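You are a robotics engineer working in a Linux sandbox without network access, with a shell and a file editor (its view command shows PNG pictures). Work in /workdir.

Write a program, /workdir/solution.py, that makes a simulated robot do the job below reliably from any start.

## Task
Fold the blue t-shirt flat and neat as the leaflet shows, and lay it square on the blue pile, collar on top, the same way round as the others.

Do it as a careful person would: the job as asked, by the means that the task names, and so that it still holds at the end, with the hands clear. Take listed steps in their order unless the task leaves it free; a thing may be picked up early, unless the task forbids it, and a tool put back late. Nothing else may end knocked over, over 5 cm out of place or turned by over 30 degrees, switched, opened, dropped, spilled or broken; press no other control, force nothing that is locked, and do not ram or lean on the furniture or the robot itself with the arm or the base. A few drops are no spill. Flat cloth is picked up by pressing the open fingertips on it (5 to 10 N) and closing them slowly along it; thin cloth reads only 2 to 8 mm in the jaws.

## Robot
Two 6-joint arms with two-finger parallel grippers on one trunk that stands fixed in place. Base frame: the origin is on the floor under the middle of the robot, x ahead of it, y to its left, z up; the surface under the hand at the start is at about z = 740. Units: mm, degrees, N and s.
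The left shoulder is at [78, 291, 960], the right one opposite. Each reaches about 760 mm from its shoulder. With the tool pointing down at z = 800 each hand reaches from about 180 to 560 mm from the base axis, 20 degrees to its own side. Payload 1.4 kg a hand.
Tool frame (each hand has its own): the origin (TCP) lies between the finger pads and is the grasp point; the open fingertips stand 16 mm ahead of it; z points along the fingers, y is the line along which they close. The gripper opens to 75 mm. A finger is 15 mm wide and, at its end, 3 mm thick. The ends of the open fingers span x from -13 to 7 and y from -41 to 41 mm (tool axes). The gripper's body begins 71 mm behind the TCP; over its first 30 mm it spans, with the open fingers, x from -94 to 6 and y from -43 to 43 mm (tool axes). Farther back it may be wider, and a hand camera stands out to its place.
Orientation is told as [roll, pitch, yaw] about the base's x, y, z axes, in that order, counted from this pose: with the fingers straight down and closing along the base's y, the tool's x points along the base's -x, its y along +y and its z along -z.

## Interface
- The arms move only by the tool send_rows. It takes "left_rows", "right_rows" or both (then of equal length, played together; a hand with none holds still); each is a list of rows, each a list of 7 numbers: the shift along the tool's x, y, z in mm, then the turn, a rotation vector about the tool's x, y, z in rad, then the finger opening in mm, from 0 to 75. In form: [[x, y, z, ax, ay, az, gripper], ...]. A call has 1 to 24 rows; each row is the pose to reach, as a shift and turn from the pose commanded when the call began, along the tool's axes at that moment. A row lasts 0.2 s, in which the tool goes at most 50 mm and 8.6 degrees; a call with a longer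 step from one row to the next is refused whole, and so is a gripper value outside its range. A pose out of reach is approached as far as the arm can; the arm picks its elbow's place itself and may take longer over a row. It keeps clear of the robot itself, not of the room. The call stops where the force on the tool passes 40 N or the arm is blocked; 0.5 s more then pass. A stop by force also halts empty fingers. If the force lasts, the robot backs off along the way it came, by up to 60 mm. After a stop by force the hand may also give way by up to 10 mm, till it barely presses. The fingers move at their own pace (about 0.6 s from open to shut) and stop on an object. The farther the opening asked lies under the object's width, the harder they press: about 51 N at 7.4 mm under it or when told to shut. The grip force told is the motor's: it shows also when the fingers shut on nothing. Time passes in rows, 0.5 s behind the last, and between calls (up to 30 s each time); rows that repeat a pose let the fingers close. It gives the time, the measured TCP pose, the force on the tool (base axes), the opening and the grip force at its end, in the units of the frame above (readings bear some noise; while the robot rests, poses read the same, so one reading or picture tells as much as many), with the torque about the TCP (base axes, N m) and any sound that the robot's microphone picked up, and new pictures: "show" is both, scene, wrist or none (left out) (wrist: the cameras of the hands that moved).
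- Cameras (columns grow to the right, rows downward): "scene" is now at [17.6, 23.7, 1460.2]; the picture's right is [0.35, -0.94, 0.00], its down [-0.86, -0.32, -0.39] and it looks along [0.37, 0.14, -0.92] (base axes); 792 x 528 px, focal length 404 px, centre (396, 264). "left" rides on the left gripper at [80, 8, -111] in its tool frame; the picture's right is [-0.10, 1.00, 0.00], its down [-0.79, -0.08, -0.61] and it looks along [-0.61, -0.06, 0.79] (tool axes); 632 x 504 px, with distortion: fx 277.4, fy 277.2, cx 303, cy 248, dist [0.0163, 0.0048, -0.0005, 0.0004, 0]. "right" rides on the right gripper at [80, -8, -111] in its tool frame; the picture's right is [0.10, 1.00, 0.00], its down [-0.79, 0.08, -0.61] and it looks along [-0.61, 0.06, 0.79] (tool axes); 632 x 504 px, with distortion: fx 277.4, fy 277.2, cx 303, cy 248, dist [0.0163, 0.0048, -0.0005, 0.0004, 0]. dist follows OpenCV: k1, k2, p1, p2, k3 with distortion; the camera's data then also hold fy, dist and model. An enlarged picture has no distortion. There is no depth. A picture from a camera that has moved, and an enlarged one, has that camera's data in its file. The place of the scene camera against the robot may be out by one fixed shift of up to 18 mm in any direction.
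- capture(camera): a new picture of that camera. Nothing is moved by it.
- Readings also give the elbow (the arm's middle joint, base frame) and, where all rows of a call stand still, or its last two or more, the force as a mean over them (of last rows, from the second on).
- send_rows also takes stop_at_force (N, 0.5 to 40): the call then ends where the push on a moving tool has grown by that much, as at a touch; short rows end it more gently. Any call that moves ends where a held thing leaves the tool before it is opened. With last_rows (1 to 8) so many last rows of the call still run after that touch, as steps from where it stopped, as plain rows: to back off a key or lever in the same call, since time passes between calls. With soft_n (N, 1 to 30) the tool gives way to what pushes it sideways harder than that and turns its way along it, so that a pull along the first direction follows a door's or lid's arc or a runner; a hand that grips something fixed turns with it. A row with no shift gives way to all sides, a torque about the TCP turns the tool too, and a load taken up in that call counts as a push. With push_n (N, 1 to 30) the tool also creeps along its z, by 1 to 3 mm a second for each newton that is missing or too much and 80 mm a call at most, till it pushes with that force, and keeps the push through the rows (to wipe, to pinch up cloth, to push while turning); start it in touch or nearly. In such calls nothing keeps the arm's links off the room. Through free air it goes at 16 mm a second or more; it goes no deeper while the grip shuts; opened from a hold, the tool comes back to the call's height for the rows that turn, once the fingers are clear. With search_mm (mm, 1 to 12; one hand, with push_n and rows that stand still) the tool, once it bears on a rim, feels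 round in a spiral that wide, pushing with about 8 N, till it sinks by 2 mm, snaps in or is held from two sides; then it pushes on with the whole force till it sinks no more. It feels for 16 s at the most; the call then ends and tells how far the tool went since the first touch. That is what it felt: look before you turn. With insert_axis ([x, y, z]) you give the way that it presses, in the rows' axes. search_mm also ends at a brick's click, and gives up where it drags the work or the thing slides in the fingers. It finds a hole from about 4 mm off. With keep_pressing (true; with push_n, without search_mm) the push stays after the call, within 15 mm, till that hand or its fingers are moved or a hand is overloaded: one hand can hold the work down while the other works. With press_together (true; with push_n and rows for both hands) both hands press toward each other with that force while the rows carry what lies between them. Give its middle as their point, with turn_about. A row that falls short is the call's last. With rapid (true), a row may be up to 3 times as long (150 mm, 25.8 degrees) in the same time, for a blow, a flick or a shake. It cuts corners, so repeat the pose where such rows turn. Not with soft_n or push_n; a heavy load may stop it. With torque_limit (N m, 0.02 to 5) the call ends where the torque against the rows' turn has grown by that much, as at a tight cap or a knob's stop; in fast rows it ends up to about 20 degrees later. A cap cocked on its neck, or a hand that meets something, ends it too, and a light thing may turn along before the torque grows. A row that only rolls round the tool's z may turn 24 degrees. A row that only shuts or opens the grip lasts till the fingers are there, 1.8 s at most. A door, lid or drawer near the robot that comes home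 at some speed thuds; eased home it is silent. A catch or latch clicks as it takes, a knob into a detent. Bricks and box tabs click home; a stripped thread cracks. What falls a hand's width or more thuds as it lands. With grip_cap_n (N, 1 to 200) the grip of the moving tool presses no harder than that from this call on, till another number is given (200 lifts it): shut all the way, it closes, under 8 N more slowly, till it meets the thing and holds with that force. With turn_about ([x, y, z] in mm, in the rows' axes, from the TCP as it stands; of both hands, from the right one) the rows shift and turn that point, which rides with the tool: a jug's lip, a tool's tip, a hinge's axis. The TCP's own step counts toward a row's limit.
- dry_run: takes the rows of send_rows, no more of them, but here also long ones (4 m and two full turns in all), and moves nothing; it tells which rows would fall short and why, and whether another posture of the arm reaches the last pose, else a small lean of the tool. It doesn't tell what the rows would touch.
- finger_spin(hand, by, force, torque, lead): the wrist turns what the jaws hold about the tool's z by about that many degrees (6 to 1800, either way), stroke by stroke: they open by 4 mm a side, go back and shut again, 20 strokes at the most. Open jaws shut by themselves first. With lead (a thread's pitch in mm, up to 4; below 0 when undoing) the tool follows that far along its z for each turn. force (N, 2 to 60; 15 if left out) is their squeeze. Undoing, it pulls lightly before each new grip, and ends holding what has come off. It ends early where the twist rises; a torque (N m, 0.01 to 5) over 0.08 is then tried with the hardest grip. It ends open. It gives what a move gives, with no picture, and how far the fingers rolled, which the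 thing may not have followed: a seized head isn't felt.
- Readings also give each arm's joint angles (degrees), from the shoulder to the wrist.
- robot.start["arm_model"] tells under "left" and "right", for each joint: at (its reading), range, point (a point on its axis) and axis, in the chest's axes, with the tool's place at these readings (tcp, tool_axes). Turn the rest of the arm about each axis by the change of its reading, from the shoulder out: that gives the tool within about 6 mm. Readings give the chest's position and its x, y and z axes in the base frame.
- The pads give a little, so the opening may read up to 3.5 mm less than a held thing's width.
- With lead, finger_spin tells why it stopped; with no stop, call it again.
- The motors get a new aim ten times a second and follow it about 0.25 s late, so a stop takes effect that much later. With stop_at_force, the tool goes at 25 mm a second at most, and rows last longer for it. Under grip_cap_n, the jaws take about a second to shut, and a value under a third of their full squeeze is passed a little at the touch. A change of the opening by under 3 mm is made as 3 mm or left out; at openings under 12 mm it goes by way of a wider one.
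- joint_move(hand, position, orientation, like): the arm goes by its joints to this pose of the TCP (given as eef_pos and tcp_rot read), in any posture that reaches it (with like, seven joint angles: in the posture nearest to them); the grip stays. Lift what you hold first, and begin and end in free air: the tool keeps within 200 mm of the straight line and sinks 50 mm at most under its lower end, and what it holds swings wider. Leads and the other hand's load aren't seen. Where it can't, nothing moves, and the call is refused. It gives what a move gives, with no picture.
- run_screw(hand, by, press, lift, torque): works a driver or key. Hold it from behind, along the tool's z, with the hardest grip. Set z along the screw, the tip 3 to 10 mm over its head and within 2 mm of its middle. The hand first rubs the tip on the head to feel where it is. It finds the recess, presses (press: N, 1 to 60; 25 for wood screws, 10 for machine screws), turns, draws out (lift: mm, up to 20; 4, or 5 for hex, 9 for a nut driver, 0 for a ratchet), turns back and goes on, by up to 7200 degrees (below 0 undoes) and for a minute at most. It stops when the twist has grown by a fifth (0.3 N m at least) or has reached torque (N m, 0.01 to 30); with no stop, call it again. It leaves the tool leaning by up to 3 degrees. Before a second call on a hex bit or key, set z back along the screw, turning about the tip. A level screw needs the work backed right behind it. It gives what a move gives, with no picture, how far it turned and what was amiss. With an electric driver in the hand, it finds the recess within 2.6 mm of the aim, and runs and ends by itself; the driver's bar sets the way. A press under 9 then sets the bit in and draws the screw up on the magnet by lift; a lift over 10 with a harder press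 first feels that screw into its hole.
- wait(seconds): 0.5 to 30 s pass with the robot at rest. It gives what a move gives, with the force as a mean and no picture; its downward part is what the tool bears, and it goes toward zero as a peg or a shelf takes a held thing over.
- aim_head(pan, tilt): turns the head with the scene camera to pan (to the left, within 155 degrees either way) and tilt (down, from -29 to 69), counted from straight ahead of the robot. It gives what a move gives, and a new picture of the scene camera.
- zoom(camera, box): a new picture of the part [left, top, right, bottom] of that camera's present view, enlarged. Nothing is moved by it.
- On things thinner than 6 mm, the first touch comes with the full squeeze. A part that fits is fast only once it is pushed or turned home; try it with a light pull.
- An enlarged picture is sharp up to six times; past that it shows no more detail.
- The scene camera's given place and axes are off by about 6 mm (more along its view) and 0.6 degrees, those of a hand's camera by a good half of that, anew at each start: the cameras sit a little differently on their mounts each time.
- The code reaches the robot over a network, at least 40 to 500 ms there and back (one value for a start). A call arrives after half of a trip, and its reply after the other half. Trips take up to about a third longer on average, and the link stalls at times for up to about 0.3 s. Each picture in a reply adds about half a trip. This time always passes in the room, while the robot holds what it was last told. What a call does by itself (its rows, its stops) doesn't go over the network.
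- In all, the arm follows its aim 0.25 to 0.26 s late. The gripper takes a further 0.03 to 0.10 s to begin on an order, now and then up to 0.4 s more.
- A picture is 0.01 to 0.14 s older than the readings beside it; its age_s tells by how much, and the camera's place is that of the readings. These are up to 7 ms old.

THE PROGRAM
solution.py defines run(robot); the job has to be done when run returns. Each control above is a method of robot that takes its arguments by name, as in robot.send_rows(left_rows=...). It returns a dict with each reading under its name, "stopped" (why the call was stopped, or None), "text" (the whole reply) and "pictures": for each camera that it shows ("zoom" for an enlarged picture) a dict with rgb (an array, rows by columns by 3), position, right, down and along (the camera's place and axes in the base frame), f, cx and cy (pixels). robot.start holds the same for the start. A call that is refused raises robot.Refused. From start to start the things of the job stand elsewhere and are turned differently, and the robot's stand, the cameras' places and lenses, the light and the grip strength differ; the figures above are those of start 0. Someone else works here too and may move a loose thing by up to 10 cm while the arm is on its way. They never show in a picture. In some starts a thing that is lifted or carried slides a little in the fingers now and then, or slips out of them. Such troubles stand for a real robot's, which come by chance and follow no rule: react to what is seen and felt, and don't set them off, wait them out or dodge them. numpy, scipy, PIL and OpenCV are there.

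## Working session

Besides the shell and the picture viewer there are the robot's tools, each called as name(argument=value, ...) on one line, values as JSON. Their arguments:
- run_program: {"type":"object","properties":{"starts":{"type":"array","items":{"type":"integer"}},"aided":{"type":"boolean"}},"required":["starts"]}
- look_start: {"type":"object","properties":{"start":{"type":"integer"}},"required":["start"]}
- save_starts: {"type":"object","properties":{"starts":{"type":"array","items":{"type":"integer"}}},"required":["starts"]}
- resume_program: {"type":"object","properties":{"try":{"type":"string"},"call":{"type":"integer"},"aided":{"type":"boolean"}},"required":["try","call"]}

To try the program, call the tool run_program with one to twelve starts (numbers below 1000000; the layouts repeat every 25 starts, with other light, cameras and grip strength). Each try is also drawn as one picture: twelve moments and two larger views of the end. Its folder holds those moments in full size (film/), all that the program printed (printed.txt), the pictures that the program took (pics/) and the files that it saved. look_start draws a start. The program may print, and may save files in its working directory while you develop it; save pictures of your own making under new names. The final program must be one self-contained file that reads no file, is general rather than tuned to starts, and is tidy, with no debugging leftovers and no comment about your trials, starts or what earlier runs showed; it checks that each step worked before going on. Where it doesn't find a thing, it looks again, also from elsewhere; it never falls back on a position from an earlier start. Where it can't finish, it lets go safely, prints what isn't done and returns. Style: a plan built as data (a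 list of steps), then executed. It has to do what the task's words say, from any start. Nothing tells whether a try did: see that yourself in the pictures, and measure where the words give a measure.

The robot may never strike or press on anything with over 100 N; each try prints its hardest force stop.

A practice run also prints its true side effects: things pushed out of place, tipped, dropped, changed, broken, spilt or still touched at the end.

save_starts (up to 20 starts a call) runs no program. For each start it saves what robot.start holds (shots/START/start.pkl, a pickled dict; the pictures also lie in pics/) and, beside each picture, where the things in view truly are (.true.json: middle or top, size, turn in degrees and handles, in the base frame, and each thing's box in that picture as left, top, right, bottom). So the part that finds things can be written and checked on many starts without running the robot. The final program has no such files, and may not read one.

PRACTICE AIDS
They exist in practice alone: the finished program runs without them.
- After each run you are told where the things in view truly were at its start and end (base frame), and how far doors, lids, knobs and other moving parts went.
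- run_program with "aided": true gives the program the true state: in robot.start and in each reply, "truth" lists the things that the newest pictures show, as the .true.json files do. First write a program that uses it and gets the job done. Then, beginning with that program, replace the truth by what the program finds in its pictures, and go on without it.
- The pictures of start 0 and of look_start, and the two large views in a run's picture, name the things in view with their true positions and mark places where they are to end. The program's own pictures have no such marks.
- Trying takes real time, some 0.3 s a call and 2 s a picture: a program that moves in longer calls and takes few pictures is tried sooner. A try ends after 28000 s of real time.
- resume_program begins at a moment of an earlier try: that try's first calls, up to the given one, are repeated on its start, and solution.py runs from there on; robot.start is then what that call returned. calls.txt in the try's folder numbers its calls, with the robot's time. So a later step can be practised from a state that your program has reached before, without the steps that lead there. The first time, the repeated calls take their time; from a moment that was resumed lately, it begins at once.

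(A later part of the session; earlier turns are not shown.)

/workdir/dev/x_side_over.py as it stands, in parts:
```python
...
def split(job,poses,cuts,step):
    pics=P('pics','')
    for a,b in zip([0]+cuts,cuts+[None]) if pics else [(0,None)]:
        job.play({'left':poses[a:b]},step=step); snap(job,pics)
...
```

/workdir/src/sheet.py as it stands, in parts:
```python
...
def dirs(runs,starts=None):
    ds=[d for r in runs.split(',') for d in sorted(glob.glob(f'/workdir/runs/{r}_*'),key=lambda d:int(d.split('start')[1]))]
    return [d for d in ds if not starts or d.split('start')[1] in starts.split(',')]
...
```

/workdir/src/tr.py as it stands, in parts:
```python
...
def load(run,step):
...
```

View /workdir/pics/m.png

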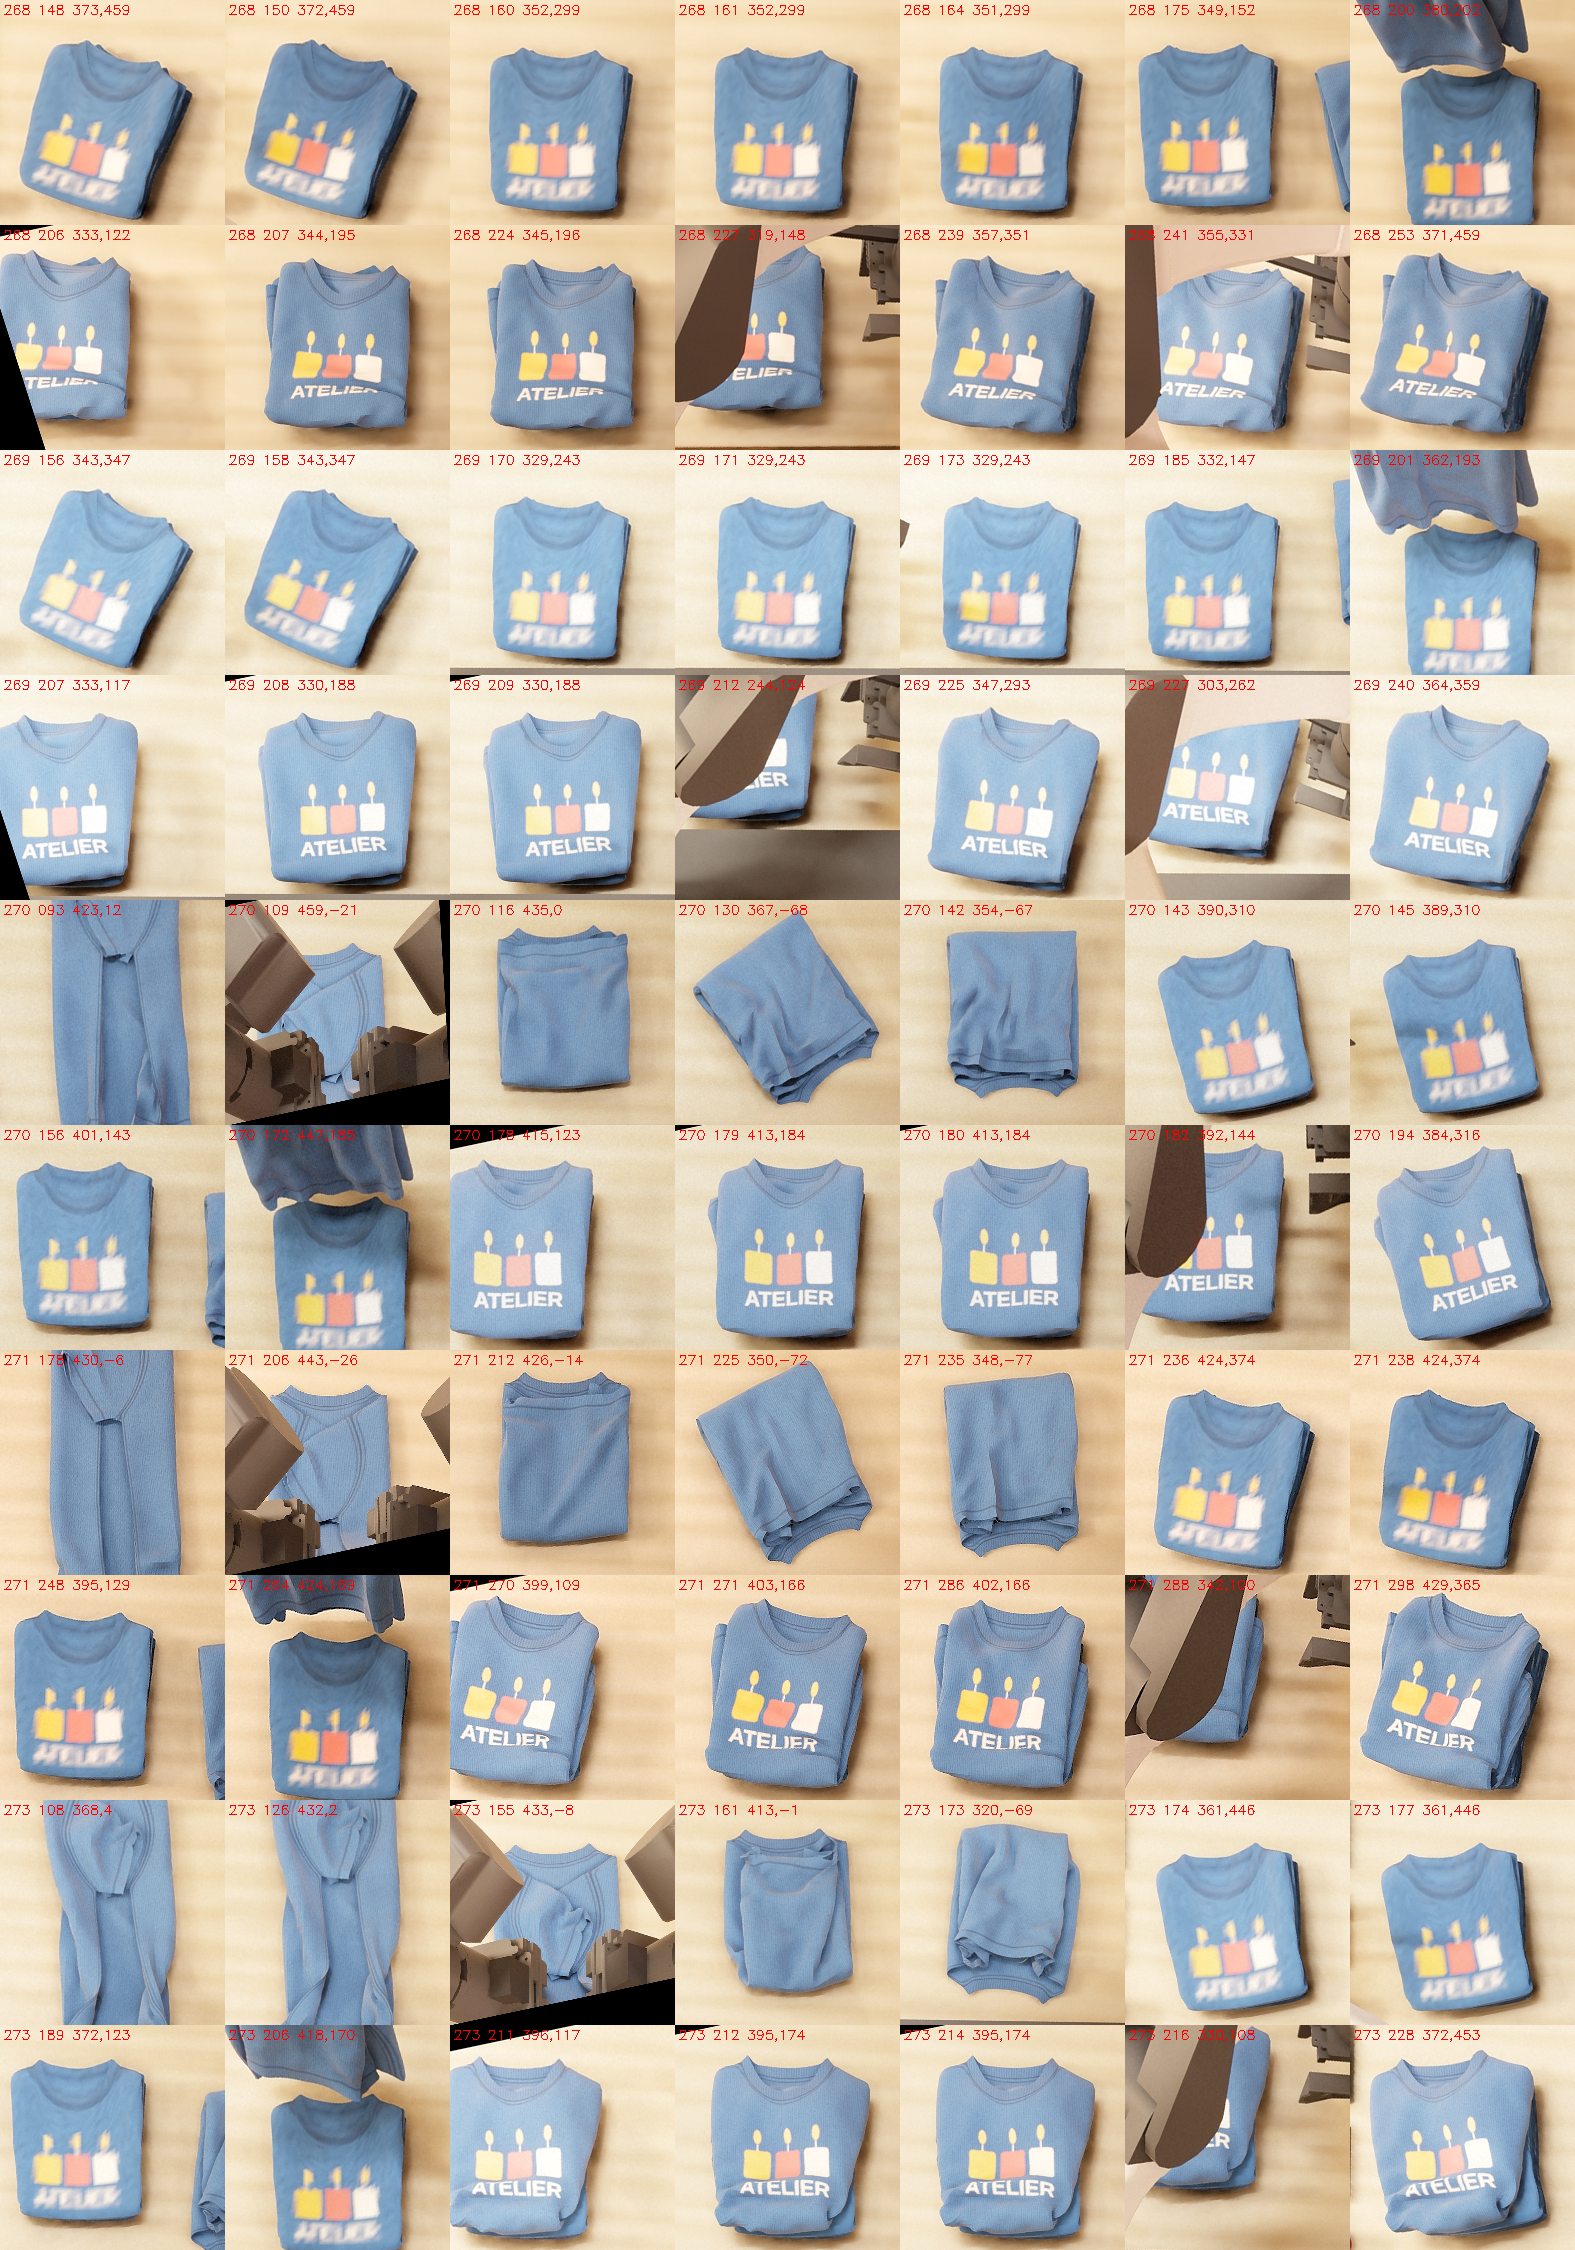

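```bash
cd /workdir; grep -n "TRUTH\|^STEP\|twirl\|^packet\|on pile\|misfit" runs/058_start255/log.txt | cut -c1-260; cat src/dev_head.py | head -70; cat src/hem.py | head -40
```

```text
3:STEP 0 find the shirt and the pile call 0 t 0.0
7:  TRUTH c [450.0, -70.0, 742.0] own [[225.0, -245.0, 742.0], [213.0, 88.0, 742.0], [556.0, 187.0, 743.0], [574.0, -318.0, 743.0]] top 749.0 neck [653.0, -62.0, 742.0] corners [[213.0, 88.0, 742.0], [225.0, -245.0, 742.0], [574.0, -318.0, 743.0], [556.0, 187.
8:  TRUTH pile [427.0, 356.0, 771.0] -16.0 0
11:STEP 1 set the camera by the fingertips call 3 t 3.1
15:  TRUTH c [450.0, -70.0, 742.0] own [[225.0, -245.0, 742.0], [213.0, 88.0, 742.0], [556.0, 187.0, 743.0], [574.0, -318.0, 743.0]] top 749.0 neck [653.0, -62.0, 742.0] corners [[213.0, 88.0, 742.0], [225.0, -245.0, 742.0], [574.0, -318.0, 743.0], [556.0, 187
16:  TRUTH pile [427.0, 356.0, 771.0] -16.0 0
18:  TRUTH c [450.0, -70.0, 742.0] own [[225.0, -245.0, 742.0], [213.0, 88.0, 742.0], [556.0, 187.0, 743.0], [574.0, -318.0, 743.0]] top 749.0 neck [653.0, -62.0, 742.0] corners [[213.0, 88.0, 742.0], [225.0, -245.0, 742.0], [574.0, -318.0, 743.0], [556.0, 187
19:  TRUTH pile [427.0, 356.0, 771.0] -16.0 0
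23:STEP 2 fold the first side and sleeve in call 6 t 10.0 layout 5 {} error [-9.   5.8  3.6]
69:  TRUTH c [436.0, -11.0, 744.0] own [[208.0, -151.0, 742.0], [213.0, 48.0, 765.0], [550.0, -31.0, 758.0], [557.0, -228.0, 742.0]] top 766.0 neck [637.0, 27.0, 742.0] corners [[202.0, 95.0, 742.0], [208.0, -151.0, 742.0], [557.0, -228.0, 742.0], [626.0, 115.
70:  TRUTH pile [427.0, 356.0, 771.0] -16.0 0
73:STEP 3 make room at the other corner call 27 t 48.3
75:  TRUTH c [436.0, -11.0, 744.0] own [[208.0, -151.0, 742.0], [213.0, 48.0, 765.0], [550.0, -31.0, 758.0], [557.0, -228.0, 742.0]] top 766.0 neck [637.0, 27.0, 742.0] corners [[202.0, 95.0, 742.0], [208.0, -151.0, 742.0], [557.0, -228.0, 742.0], [626.0, 115.
76:  TRUTH pile [427.0, 356.0, 771.0] -16.0 0
79:STEP 4 fold the second side and sleeve in call 28 t 48.3
126:  TRUTH c [429.0, 14.0, 747.0] own [[212.0, -9.0, 777.0], [210.0, 43.0, 765.0], [541.0, -41.0, 752.0], [548.0, 71.0, 755.0]] top 777.0 neck [629.0, 13.0, 742.0] corners [[199.0, 89.0, 742.0], [205.0, -66.0, 744.0], [621.0, -77.0, 748.0], [622.0, 102.0, 750
127:  TRUTH pile [427.0, 356.0, 771.0] -16.0 0
130:STEP 5 make room at the hem call 54 t 90.2
145:  TRUTH c [473.0, 15.0, 747.0] own [[258.0, 4.0, 762.0], [250.0, 42.0, 765.0], [588.0, -37.0, 753.0], [591.0, 75.0, 755.0]] top 770.0 neck [674.0, 21.0, 742.0] corners [[239.0, 88.0, 742.0], [245.0, -69.0, 754.0], [669.0, -70.0, 747.0], [664.0, 109.0, 750.
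146:  TRUTH pile [427.0, 356.0, 771.0] -16.0 0
148:STEP 6 fold the hem to the collar call 66 t 108.6
180:  TRUTH c [374.0, 3.0, 791.0] own [[238.0, 8.0, 941.0], [236.0, 45.0, 945.0], [468.0, -54.0, 752.0], [472.0, 58.0, 755.0]] top 948.0 neck [555.0, 2.0, 742.0] corners [[228.0, 87.0, 934.0], [238.0, -71.0, 935.0], [548.0, -88.0, 747.0], [546.0, 90.0, 750.0]]
181:  TRUTH pile [427.0, 356.0, 771.0] -16.0 0
198:  TRUTH c [441.0, 0.0, 753.0] own [[540.0, -5.0, 744.0], [544.0, 32.0, 751.0], [468.0, -54.0, 751.0], [472.0, 59.0, 750.0]] top 790.0 neck [554.0, 2.0, 742.0] corners [[355.0, 92.0, 751.0], [348.0, -85.0, 755.0], [547.0, -89.0, 747.0], [545.0, 91.0, 750.0]
199:  TRUTH pile [427.0, 356.0, 771.0] -16.0 0
201:packet Spot((440.5,-4.5),-0.3) length 206.0 [176. 174. 172. 173. 173. 174. 176. 176. 176. 176. 174.]
202:STEP 7 turn the packet round call 88 t 144.7
203:twirl right -199.33 first 150.0 tilt 0 way [-90.5 -70.5   0. ] room 15.0
216:  TRUTH c [358.0, -83.0, 752.0] own [[261.0, -77.0, 744.0], [256.0, -113.0, 744.0], [333.0, -30.0, 750.0], [327.0, -143.0, 749.0]] top 788.0 neck [247.0, -86.0, 742.0] corners [[254.0, 4.0, 748.0], [255.0, -175.0, 750.0], [445.0, -176.0, 752.0], [453.0, 0.
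217:  TRUTH pile [427.0, 356.0, 771.0] -16.0 0
219:packet Spot((340.0,-86.9),180.7) length 217.0 [167. 173. 172. 174. 174. 175. 177. 177. 177. 177. 176.]
220:STEP 8 slide the pile within reach of both hands call 99 t 167.2
222:  TRUTH c [358.0, -83.0, 752.0] own [[261.0, -77.0, 744.0], [256.0, -113.0, 744.0], [333.0, -30.0, 750.0], [327.0, -143.0, 749.0]] top 788.0 neck [247.0, -86.0, 742.0] corners [[254.0, 4.0, 748.0], [255.0, -175.0, 750.0], [445.0, -176.0, 752.0], [453.0, 0.
223:  TRUTH pile [427.0, 356.0, 771.0] -16.0 0
228:  TRUTH c [358.0, -83.0, 752.0] own [[261.0, -77.0, 744.0], [256.0, -113.0, 744.0], [333.0, -30.0, 750.0], [327.0, -143.0, 749.0]] top 788.0 neck [247.0, -86.0, 742.0] corners [[254.0, 4.0, 748.0], [255.0, -175.0, 750.0], [445.0, -176.0, 752.0], [453.0, 0.
229:  TRUTH pile [427.0, 356.0, 771.0] -16.0 0
242:  TRUTH c [358.0, -83.0, 752.0] own [[261.0, -77.0, 744.0], [256.0, -113.0, 744.0], [333.0, -30.0, 750.0], [327.0, -143.0, 749.0]] top 788.0 neck [247.0, -86.0, 742.0] corners [[254.0, 4.0, 748.0], [255.0, -175.0, 750.0], [445.0, -176.0, 752.0], [453.0, 0.
244:STEP 9 turn the packet over onto the pile call 112 t 183.3
276:  TRUTH c [519.0, 173.0, 896.0] own [[504.0, 218.0, 795.0], [511.0, 149.0, 793.0], [531.0, 215.0, 858.0], [528.0, 124.0, 849.0]] top 997.0 neck [537.0, 161.0, 778.0] corners [[477.0, 268.0, 828.0], [515.0, 75.0, 807.0], [531.0, 81.0, 878.0], [540.0, 256.0,
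277:  TRUTH pile [397.0, 180.0, 771.0] -3.0 0
282:  TRUTH c [390.0, 179.0, 795.0] own [[471.0, 228.0, 789.0], [481.0, 154.0, 791.0], [437.0, 216.0, 802.0], [439.0, 127.0, 797.0]] top 828.0 neck [508.0, 164.0, 783.0] corners [[317.0, 85.0, 808.0], [495.0, 74.0, 785.0], [502.0, 265.0, 788.0], [321.0, 272.0,
283:  TRUTH pile [397.0, 180.0, 771.0] -3.0 0
294:  TRUTH c [389.0, 179.0, 794.0] own [[471.0, 228.0, 789.0], [481.0, 154.0, 790.0], [437.0, 216.0, 801.0], [440.0, 128.0, 796.0]] top 813.0 neck [508.0, 165.0, 783.0] corners [[293.0, 93.0, 798.0], [495.0, 75.0, 785.0], [502.0, 266.0, 788.0], [291.0, 261.0,
296:  TRUTH c [389.0, 179.0, 794.0] own [[471.0, 228.0, 789.0], [481.0, 154.0, 790.0], [437.0, 216.0, 801.0], [440.0, 128.0, 796.0]] top 813.0 neck [508.0, 165.0, 783.0] corners [[293.0, 93.0, 798.0], [495.0, 75.0, 785.0], [502.0, 266.0, 788.0], [291.0, 261.0,
297:on pile [-31.5  -8.7] -0.42 0.87 jut 0
298:STEP 10 set it square on the pile call 133 t 218.6
299:misfit -1 [-11.1   4.3]
301:  TRUTH c [389.0, 179.0, 794.0] own [[471.0, 228.0, 789.0], [481.0, 154.0, 790.0], [437.0, 216.0, 801.0], [440.0, 128.0, 796.0]] top 813.0 neck [508.0, 165.0, 783.0] corners [[293.0, 93.0, 798.0], [495.0, 75.0, 785.0], [502.0, 266.0, 788.0], [291.0, 261.0,
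302:on pile [-31.5  -8.7] -0.42 0.87 jut 0
303:STEP 11 slide the pile back to its place call 134 t 218.6
307:  TRUTH c [389.0, 179.0, 794.0] own [[471.0, 228.0, 789.0], [481.0, 154.0, 790.0], [437.0, 216.0, 801.0], [440.0, 128.0, 796.0]] top 813.0 neck [508.0, 165.0, 783.0] corners [[293.0, 93.0, 798.0], [495.0, 75.0, 785.0], [502.0, 266.0, 788.0], [291.0, 261.0,
308:  TRUTH pile [397.0, 180.0, 771.0] -3.0 0
320:  TRUTH c [418.0, 345.0, 794.0] own [[509.0, 378.0, 789.0], [504.0, 304.0, 790.0], [473.0, 372.0, 801.0], [458.0, 285.0, 796.0]] top 814.0 neck [533.0, 308.0, 782.0] corners [[308.0, 278.0, 799.0], [503.0, 222.0, 786.0], [545.0, 409.0, 787.0], [337.0, 444.
321:  TRUTH pile [425.0, 342.0, 771.0] -13.0 0
import warnings; warnings.filterwarnings('ignore')
import numpy as _np, pickle as _pk, base64 as _b64
_np.set_printoptions(precision=1,suppress=True,linewidth=250,legacy='1.25')
_LOG=open('log.txt','w')
def log(*a): print(*[round(float(x),2) if isinstance(x,(float,_np.floating)) else x for x in a],file=_LOG,flush=True)
_D={'calls':0,'par':{},'truth':None}
def P(name,default): return _D['par'].get(name,default)
def trace(s,hs):
    L=s.last
    for h in hs:
        m,R=s.measured(h); e=Rotation.from_matrix(R@DOWN).as_euler('ZYX',degrees=True)*[1,-1,1]
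        log(f"  t={L['clock']} {h[0]} aim {s.aim[h][0]} err {m-s.aim[h][0]} ori {e.round()} F {L[h+'_force']} gap {L[h+'_finger_gap']}")
    for l in L['text'].split('\n'):
        k=l.split(':')[0]
        if l and not any(k.endswith(x) for x in('clock','mean force','stops so far','eef_pos','tcp_rot','_force','torque','finger_gap','joint angles','elbow','chest position','chest axes','tilt',"z of")) and 'hardest press' not in l: log('>',l)
class _Spy:
    def __init__(s,r): s.r=r; s.start=r.start; s.Refused=r.Refused
    def __getattr__(s,n):
        def f(**k):
            if n=='send_rows' and _D.get('film'): k['show']=P('show','wrist')
            out=getattr(s.r,n)(**k); _D['calls']+=1
            if n=='zoom':
                log('zoom call',_D['calls'],_D.get('name'))
                for t in out.get('truth',[]):
                    if t['name']=='blue t-shirt': log('  TRUTH c',t['centre'],'own',t['own_corners'],'top',t['top_z'],'neck',t['neck'],'corners',t['corners'])
                    elif t['name']=='folded blue t-shirt' and t['centre'][2]>762: log('  TRUTH pile',t['centre'],t['yaw']+90,t['tilt'])
            return out
        return f
def dev_begin(job,robot):
    job.arms.robot=job.eyes.robot=_Spy(robot)
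    key=min(STATES,key=lambda k:abs(k-robot.start['clock']),default=None)
    if key is not None and robot.start['clock']>1:
        st=_pk.loads(_b64.b64decode(STATES[key])); _D['calls']=st['calls']
        for k,v in st['job'].items(): setattr(job,k,Spot(*v[1:]) if isinstance(v,tuple) and v[0]=='S' else v)
        job.eyes.error=st['error']; job.eyes.mounts=st.get('mounts',job.eyes.mounts); job.arms.obstacles=st['obstacles']; job.arms.gap=st['gap']; job.eyes.whole={**st['whole'],'rgb':_np.zeros((528,792,3))}; job.arms.aim=st['aim']
        _D['layout']=st['layout']; return st['step']
    return 0
def dev_step(job,i,first,name):
    if i<first or i>STOP: return True
    if i==2: _D['layout']=int(_np.argmin([_np.abs(_np.r_[job.shirt.point[:2],job.pile.point[:2],job.pile.angle*2]-_np.array(l)*[1,1,1,1,2]).sum() for l in LAYOUTS]))
    _D['par']={**COMMON,**VARIANTS.get(_D.get('layout'),{})}; _D['name']=name
    L=job.arms.last
    st=dict(step=i,calls=_D['calls'],job={k:('S',v.point,v.angle) if isinstance(v,Spot) else v for k,v in vars(job).items() if k not in('arms','eyes','picture')},error=job.eyes.error,mounts=job.eyes.mounts,obstacles=job.arms.obstacles,gap=job.arms.gap,aim=job.arms.aim,layout=_D.get('layout'),whole={k:v for k,v in (job.eyes.whole or {}).items() if k!='rgb'})
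    log('STEP',i,name,'call',_D['calls'],'t',L['clock'],*(('layout',_D['layout'],_D['par'],'error',job.eyes.error) if i==max(first,2) else ()))
    with open('states.txt','a') as f: print(i,_D['calls'],_b64.b64encode(_pk.dumps(st)).decode(),file=f)
    return False
LAYOUTS=[(253,33,532,446,1),(197,0,331,366,20),(174,13,356,450,-21),(197,0,373,442,-25),(216,-137,464,295,-27),(219,-78,427,356,-16),(177,-23,387,432,10),(170,61,353,452,1),(297,50,528,471,28),(177,-25,427,434,23),(200,-157,385,347,-13),(197,0,345,402,12),(297,100,468,488,30),(176,24,374,436,-11),(297,100,423,475,0),(225,-54,470,322,16),(197,0,400,425,-18),(266,63,397,413,-6),(200,46,376,472,-17),(178,-51,327,365,-23),(180,-54,367,316,12),(197,0,407,397,-10),(247,50,467,448,24),(172,48,348,474,10),(222,120,407,493,19)]
"""hem.py RUN [starts]: hem corners and cuffs in the frame middle->neck after each step"""
import sys,re
from sheet import *
for d in dirs(sys.argv[1],sys.argv[2] if len(sys.argv)>2 else None):
    L=open(d+'/log.txt').read(); TR=r'TRUTH c (\[.*?\]) own (\[\[.*?\]\]) top (\S+) neck (\[.*?\]) corners (.*)'; out=[]
    for seg in L.split('STEP ')[1:]:
        n=int(seg.split()[0]); tr=re.findall(TR,seg)
        if n not in (5,6,7,9) or not tr: continue
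        t=tr[-1]; c=np.array(eval(t[0])); nk=np.array(eval(t[3])); K=np.array(eval(t[4]))
        r=cv2.minAreaRect(K[:,:2].astype(np.float32)); a0=np.degrees(np.arctan2(*(nk-c)[1::-1])); a=np.radians(a0+(r[2]-a0+45)%90-45)
        M=np.array([[np.cos(a),np.sin(a),0],[-np.sin(a),np.cos(a),0],[0,0,1]]); o=np.r_[nk[:2]@M[0,:2],np.array(r[0])@M[1,:2],0]
        f=lambda p:(np.array(p)@M.T-o).round().astype(int); H=f(eval(t[1]))
        out.append(f"{n}: w{min(r[1]):.0f} nv{f(nk)[1]} hem "+' '.join(f"{p[0]},{p[1]}" for p in H[:2])+f" top{float(t[2])-(740 if n<9 else 782):.0f}")
    print(d.split('start')[1],' | '.join(out))
```

```bash
cd /workdir/src; cat > sh.py <<'E'
import sys,re
from sheet import *
R=[]
for d in dirs(sys.argv[1]):
    L=open(d+'/log.txt').read(); TR=r'TRUTH c (\[.*?\]) own (\[\[.*?\]\]) top (\S+) neck (\[.*?\]) corners (.*)'; out={}
    tw=[float(x) for x in re.findall(r'twirl \w+ (\S+)',L.split('STEP 8')[0])]
    for seg in L.split('STEP ')[1:]:
        n=int(seg.split()[0]); tr=re.findall(TR,seg)
        if n not in (6,7,9,11) or not tr: continue
        t=tr[-1]; c=np.array(eval(t[0])); nk=np.array(eval(t[3])); K=np.array(eval(t[4])); H=np.array(eval(t[1]))
        r=cv2.minAreaRect(K[:,:2].astype(np.float32)); a0=np.degrees(np.arctan2(*(nk-c)[1::-1])); a=np.radians(a0+(r[2]-a0+45)%90-45)
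        u=np.array([np.cos(a),np.sin(a),0]); v=np.array([-np.sin(a),np.cos(a),0])*(1 if n<9 else -1)
        out[n]=((H[:2].mean(0)-nk)@v,(H[:2].mean(0)-nk)@u,np.ptp(K@v))
    if len(out)==4:
        print(d.split('/')[-1],np.round(tw),' | '.join(f"{n}: dv {o[0]:5.1f} du {o[1]:5.1f} w {o[2]:.0f}" for n,o in out.items())); R.append([np.sign(tw[0]) if tw else 0]+[x for n in (6,7,9,11) for x in out[n]])
R=np.array(R)
for s in (-1,1):
    r=R[R[:,0]==s]
    if len(r): print(s,len(r),'dv 6,7,9,11',r[:,1::3].mean(0).round(1),r[:,1::3].std(0).round(1),'d76',(r[:,4]-r[:,1]).mean().round(1),(r[:,4]-r[:,1]).std().round(1),'d97',(r[:,7]-r[:,4]).mean().round(1),(r[:,7]-r[:,4]).std().round(1),'w',r[:,3::3].mean(0).round(1))
E
python3 sh.py 046,047,051,058
```

```text
046_start175 [196.  21.] 6: dv  -1.8 du  -1.3 w 177 | 7: dv  -3.0 du  -0.5 w 178 | 9: dv -12.6 du -16.0 w 173 | 11: dv -13.6 du -17.4 w 174
046_start177 [201.  28.] 6: dv  -6.8 du  16.9 w 169 | 7: dv  -6.5 du  15.4 w 169 | 9: dv   3.1 du  -5.8 w 190 | 11: dv   3.7 du  -4.9 w 190
046_start178 [-197.  -65.] 6: dv   1.5 du -10.1 w 165 | 7: dv  -3.4 du  -8.3 w 165 | 9: dv -25.3 du -20.1 w 181 | 11: dv -25.4 du -19.6 w 167
046_start182 [202.] 6: dv -29.5 du   9.0 w 181 | 7: dv -27.5 du   8.4 w 171 | 9: dv -17.1 du -21.9 w 174 | 11: dv -17.2 du -23.2 w 175
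046_start183 [-202.] 6: dv  13.6 du   4.1 w 177 | 7: dv  11.0 du   5.6 w 179 | 9: dv -23.6 du -13.1 w 186 | 11: dv -24.3 du -12.8 w 186
046_start185 [200. -22.] 6: dv  16.0 du   1.1 w 174 | 7: dv  15.0 du  -0.8 w 180 | 9: dv  15.8 du -20.6 w 178 | 11: dv  16.6 du -20.5 w 181
046_start187 [-201.] 6: dv   4.9 du  11.2 w 188 | 7: dv   3.9 du  10.7 w 186 | 9: dv   2.7 du  -1.8 w 185 | 11: dv   2.7 du  -2.2 w 185
046_start188 [202.] 6: dv  12.1 du  -2.1 w 173 | 7: dv  12.5 du   1.3 w 180 | 9: dv   7.2 du -19.6 w 190 | 11: dv   8.3 du -19.8 w 190
046_start189 [-192.] 6: dv -15.3 du -12.6 w 162 | 7: dv -20.3 du -12.0 w 162 | 9: dv   4.7 du -43.3 w 169 | 11: dv  -3.4 du -43.9 w 206
046_start192 [-195.] 6: dv   5.3 du   3.6 w 178 | 7: dv   3.6 du   3.4 w 179 | 9: dv   9.0 du  -2.0 w 195 | 11: dv   9.6 du  -2.5 w 194
046_start195 [-204.] 6: dv  -5.1 du   8.4 w 179 | 7: dv  -4.2 du   6.6 w 177 | 9: dv -14.5 du -10.5 w 172 | 11: dv -15.2 du -10.6 w 171
046_start198 [200.] 6: dv -13.6 du   1.0 w 178 | 7: dv -18.0 du  -0.0 w 181 | 9: dv -24.3 du -10.4 w 188 | 11: dv -24.5 du -11.4 w 189
058_start250 [201.] 6: dv  10.7 du -19.7 w 179 | 7: dv  10.6 du -19.0 w 177 | 9: dv  11.0 du -33.0 w 191 | 11: dv   9.8 du -34.4 w 191
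058_start252 [-201.] 6: dv  21.0 du  -3.6 w 178 | 7: dv  19.1 du  -4.3 w 177 | 9: dv   1.4 du -17.4 w 169 | 11: dv   1.5 du -18.1 w 170
058_start253 [-196.  -39.] 6: dv   5.5 du  -6.0 w 173 | 7: dv   1.8 du  -4.2 w 175 | 9: dv  -3.6 du -18.8 w 171 | 11: dv  -4.3 du -18.5 w 172
058_start254 [-197.] 6: dv  -3.2 du  -7.4 w 178 | 7: dv  -3.5 du  -8.0 w 175 | 9: dv -47.0 du -82.7 w 174 | 11: dv -42.6 du -80.0 w 175
058_start255 [-199.] 6: dv  11.3 du -12.2 w 180 | 7: dv   8.8 du -11.7 w 179 | 9: dv -24.8 du -32.9 w 191 | 11: dv -26.4 du -33.1 w 192
058_start256 [-199.] 6: dv  14.0 du -13.5 w 163 | 7: dv  13.5 du -13.9 w 163 | 9: dv  -1.8 du -31.6 w 172 | 11: dv  -3.0 du -32.1 w 172
058_start257 [202.  24.] 6: dv -14.9 du -10.9 w 178 | 7: dv -20.0 du -13.1 w 178 | 9: dv -12.4 du -26.4 w 190 | 11: dv -13.3 du -26.9 w 191
058_start258 [-205.] 6: dv  -1.3 du -18.5 w 180 | 7: dv  -2.2 du -19.5 w 180 | 9: dv  -0.1 du -35.7 w 201 | 11: dv   5.6 du -38.3 w 200
058_start259 [-198.] 6: dv   6.9 du -12.0 w 179 | 7: dv   6.5 du -11.7 w 183 | 9: dv   7.2 du -20.9 w 190 | 11: dv   8.4 du -20.3 w 195
058_start261 [-203.] 6: dv  -5.4 du -12.3 w 167 | 7: dv  -6.0 du -11.6 w 165 | 9: dv   2.3 du -37.7 w 172 | 11: dv   1.1 du -38.4 w 172
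058_start262 [-201.] 6: dv   3.9 du   4.6 w 169 | 7: dv   3.0 du   4.2 w 165 | 9: dv  33.9 du  -8.5 w 188 | 11: dv  32.0 du -11.3 w 170
-1 15 dv 6,7,9,11 [ 3.8  2.1 -5.3 -5.6] [ 8.9  9.2 18.5 17.9] d76 -1.7 1.7 d97 -7.4 20.4 w [174.4 174.  181.1 181.9]
1 8 dv 6,7,9,11 [-3.5 -4.6 -3.7 -3.8] [14.8 15.2 13.8 14.1] d76 -1.1 2.3 d97 0.9 7.2 w [176.2 176.8 184.3 185.1]
```

```bash
cd /workdir/src; cat > rd.py <<'E'
import pickle,numpy as np,cv2
out=pickle.load(open('/tmp/rg.pkl','rb'))
rows=[]
u=40-np.arange(140); v=100-np.arange(200)
for k,t,s,im,b in out:
    ink=~b
    let=ink[(u<-22)&(u>-62)][:,abs(v)<66]
    hs=[(let[:,c:c+18].sum(1)>1).sum() for c in range(8,120,14)]
    lv=np.log(im[...,2].astype(np.float32)+10)
    plain=cv2.erode(b.astype(np.uint8),np.ones((7,7))).astype(np.float32)
    g=lambda s:cv2.GaussianBlur(lv*plain,(0,0),s)/(cv2.GaussianBlur(plain,(0,0),s)+1e-3)
    seams=np.maximum(g(4)-g(1.5)-0.012,0)*plain
    reg=(u[:,None]<-20)&(u[:,None]>-58)&(abs(v)<74)
    rows.append((-(seams*reg).sum(),min(hs),k,t,im,seams,reg))
rows.sort(key=lambda r:r[0]); ims=[]
for sc,h,k,t,im,se,reg in rows:
    im=np.ascontiguousarray((255*(im/255.)**.8).astype(np.uint8)); im[...,0]=np.maximum(im[...,0],np.clip(se*reg*8000,0,255)); cv2.putText(im,f'{k} {t:.0f} h{h} c{-sc:.1f}',(3,134),0,.5,(0,0,0),1); ims.append(im)
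while len(ims)%8: ims.append(ims[0]*0)
cv2.imwrite('/workdir/pics/m.png',np.vstack([np.hstack(ims[i:i+8]) for i in range(0,len(ims),8)])[:,:,::-1])
E
python3 rd.py
```

```text
(no output)
```

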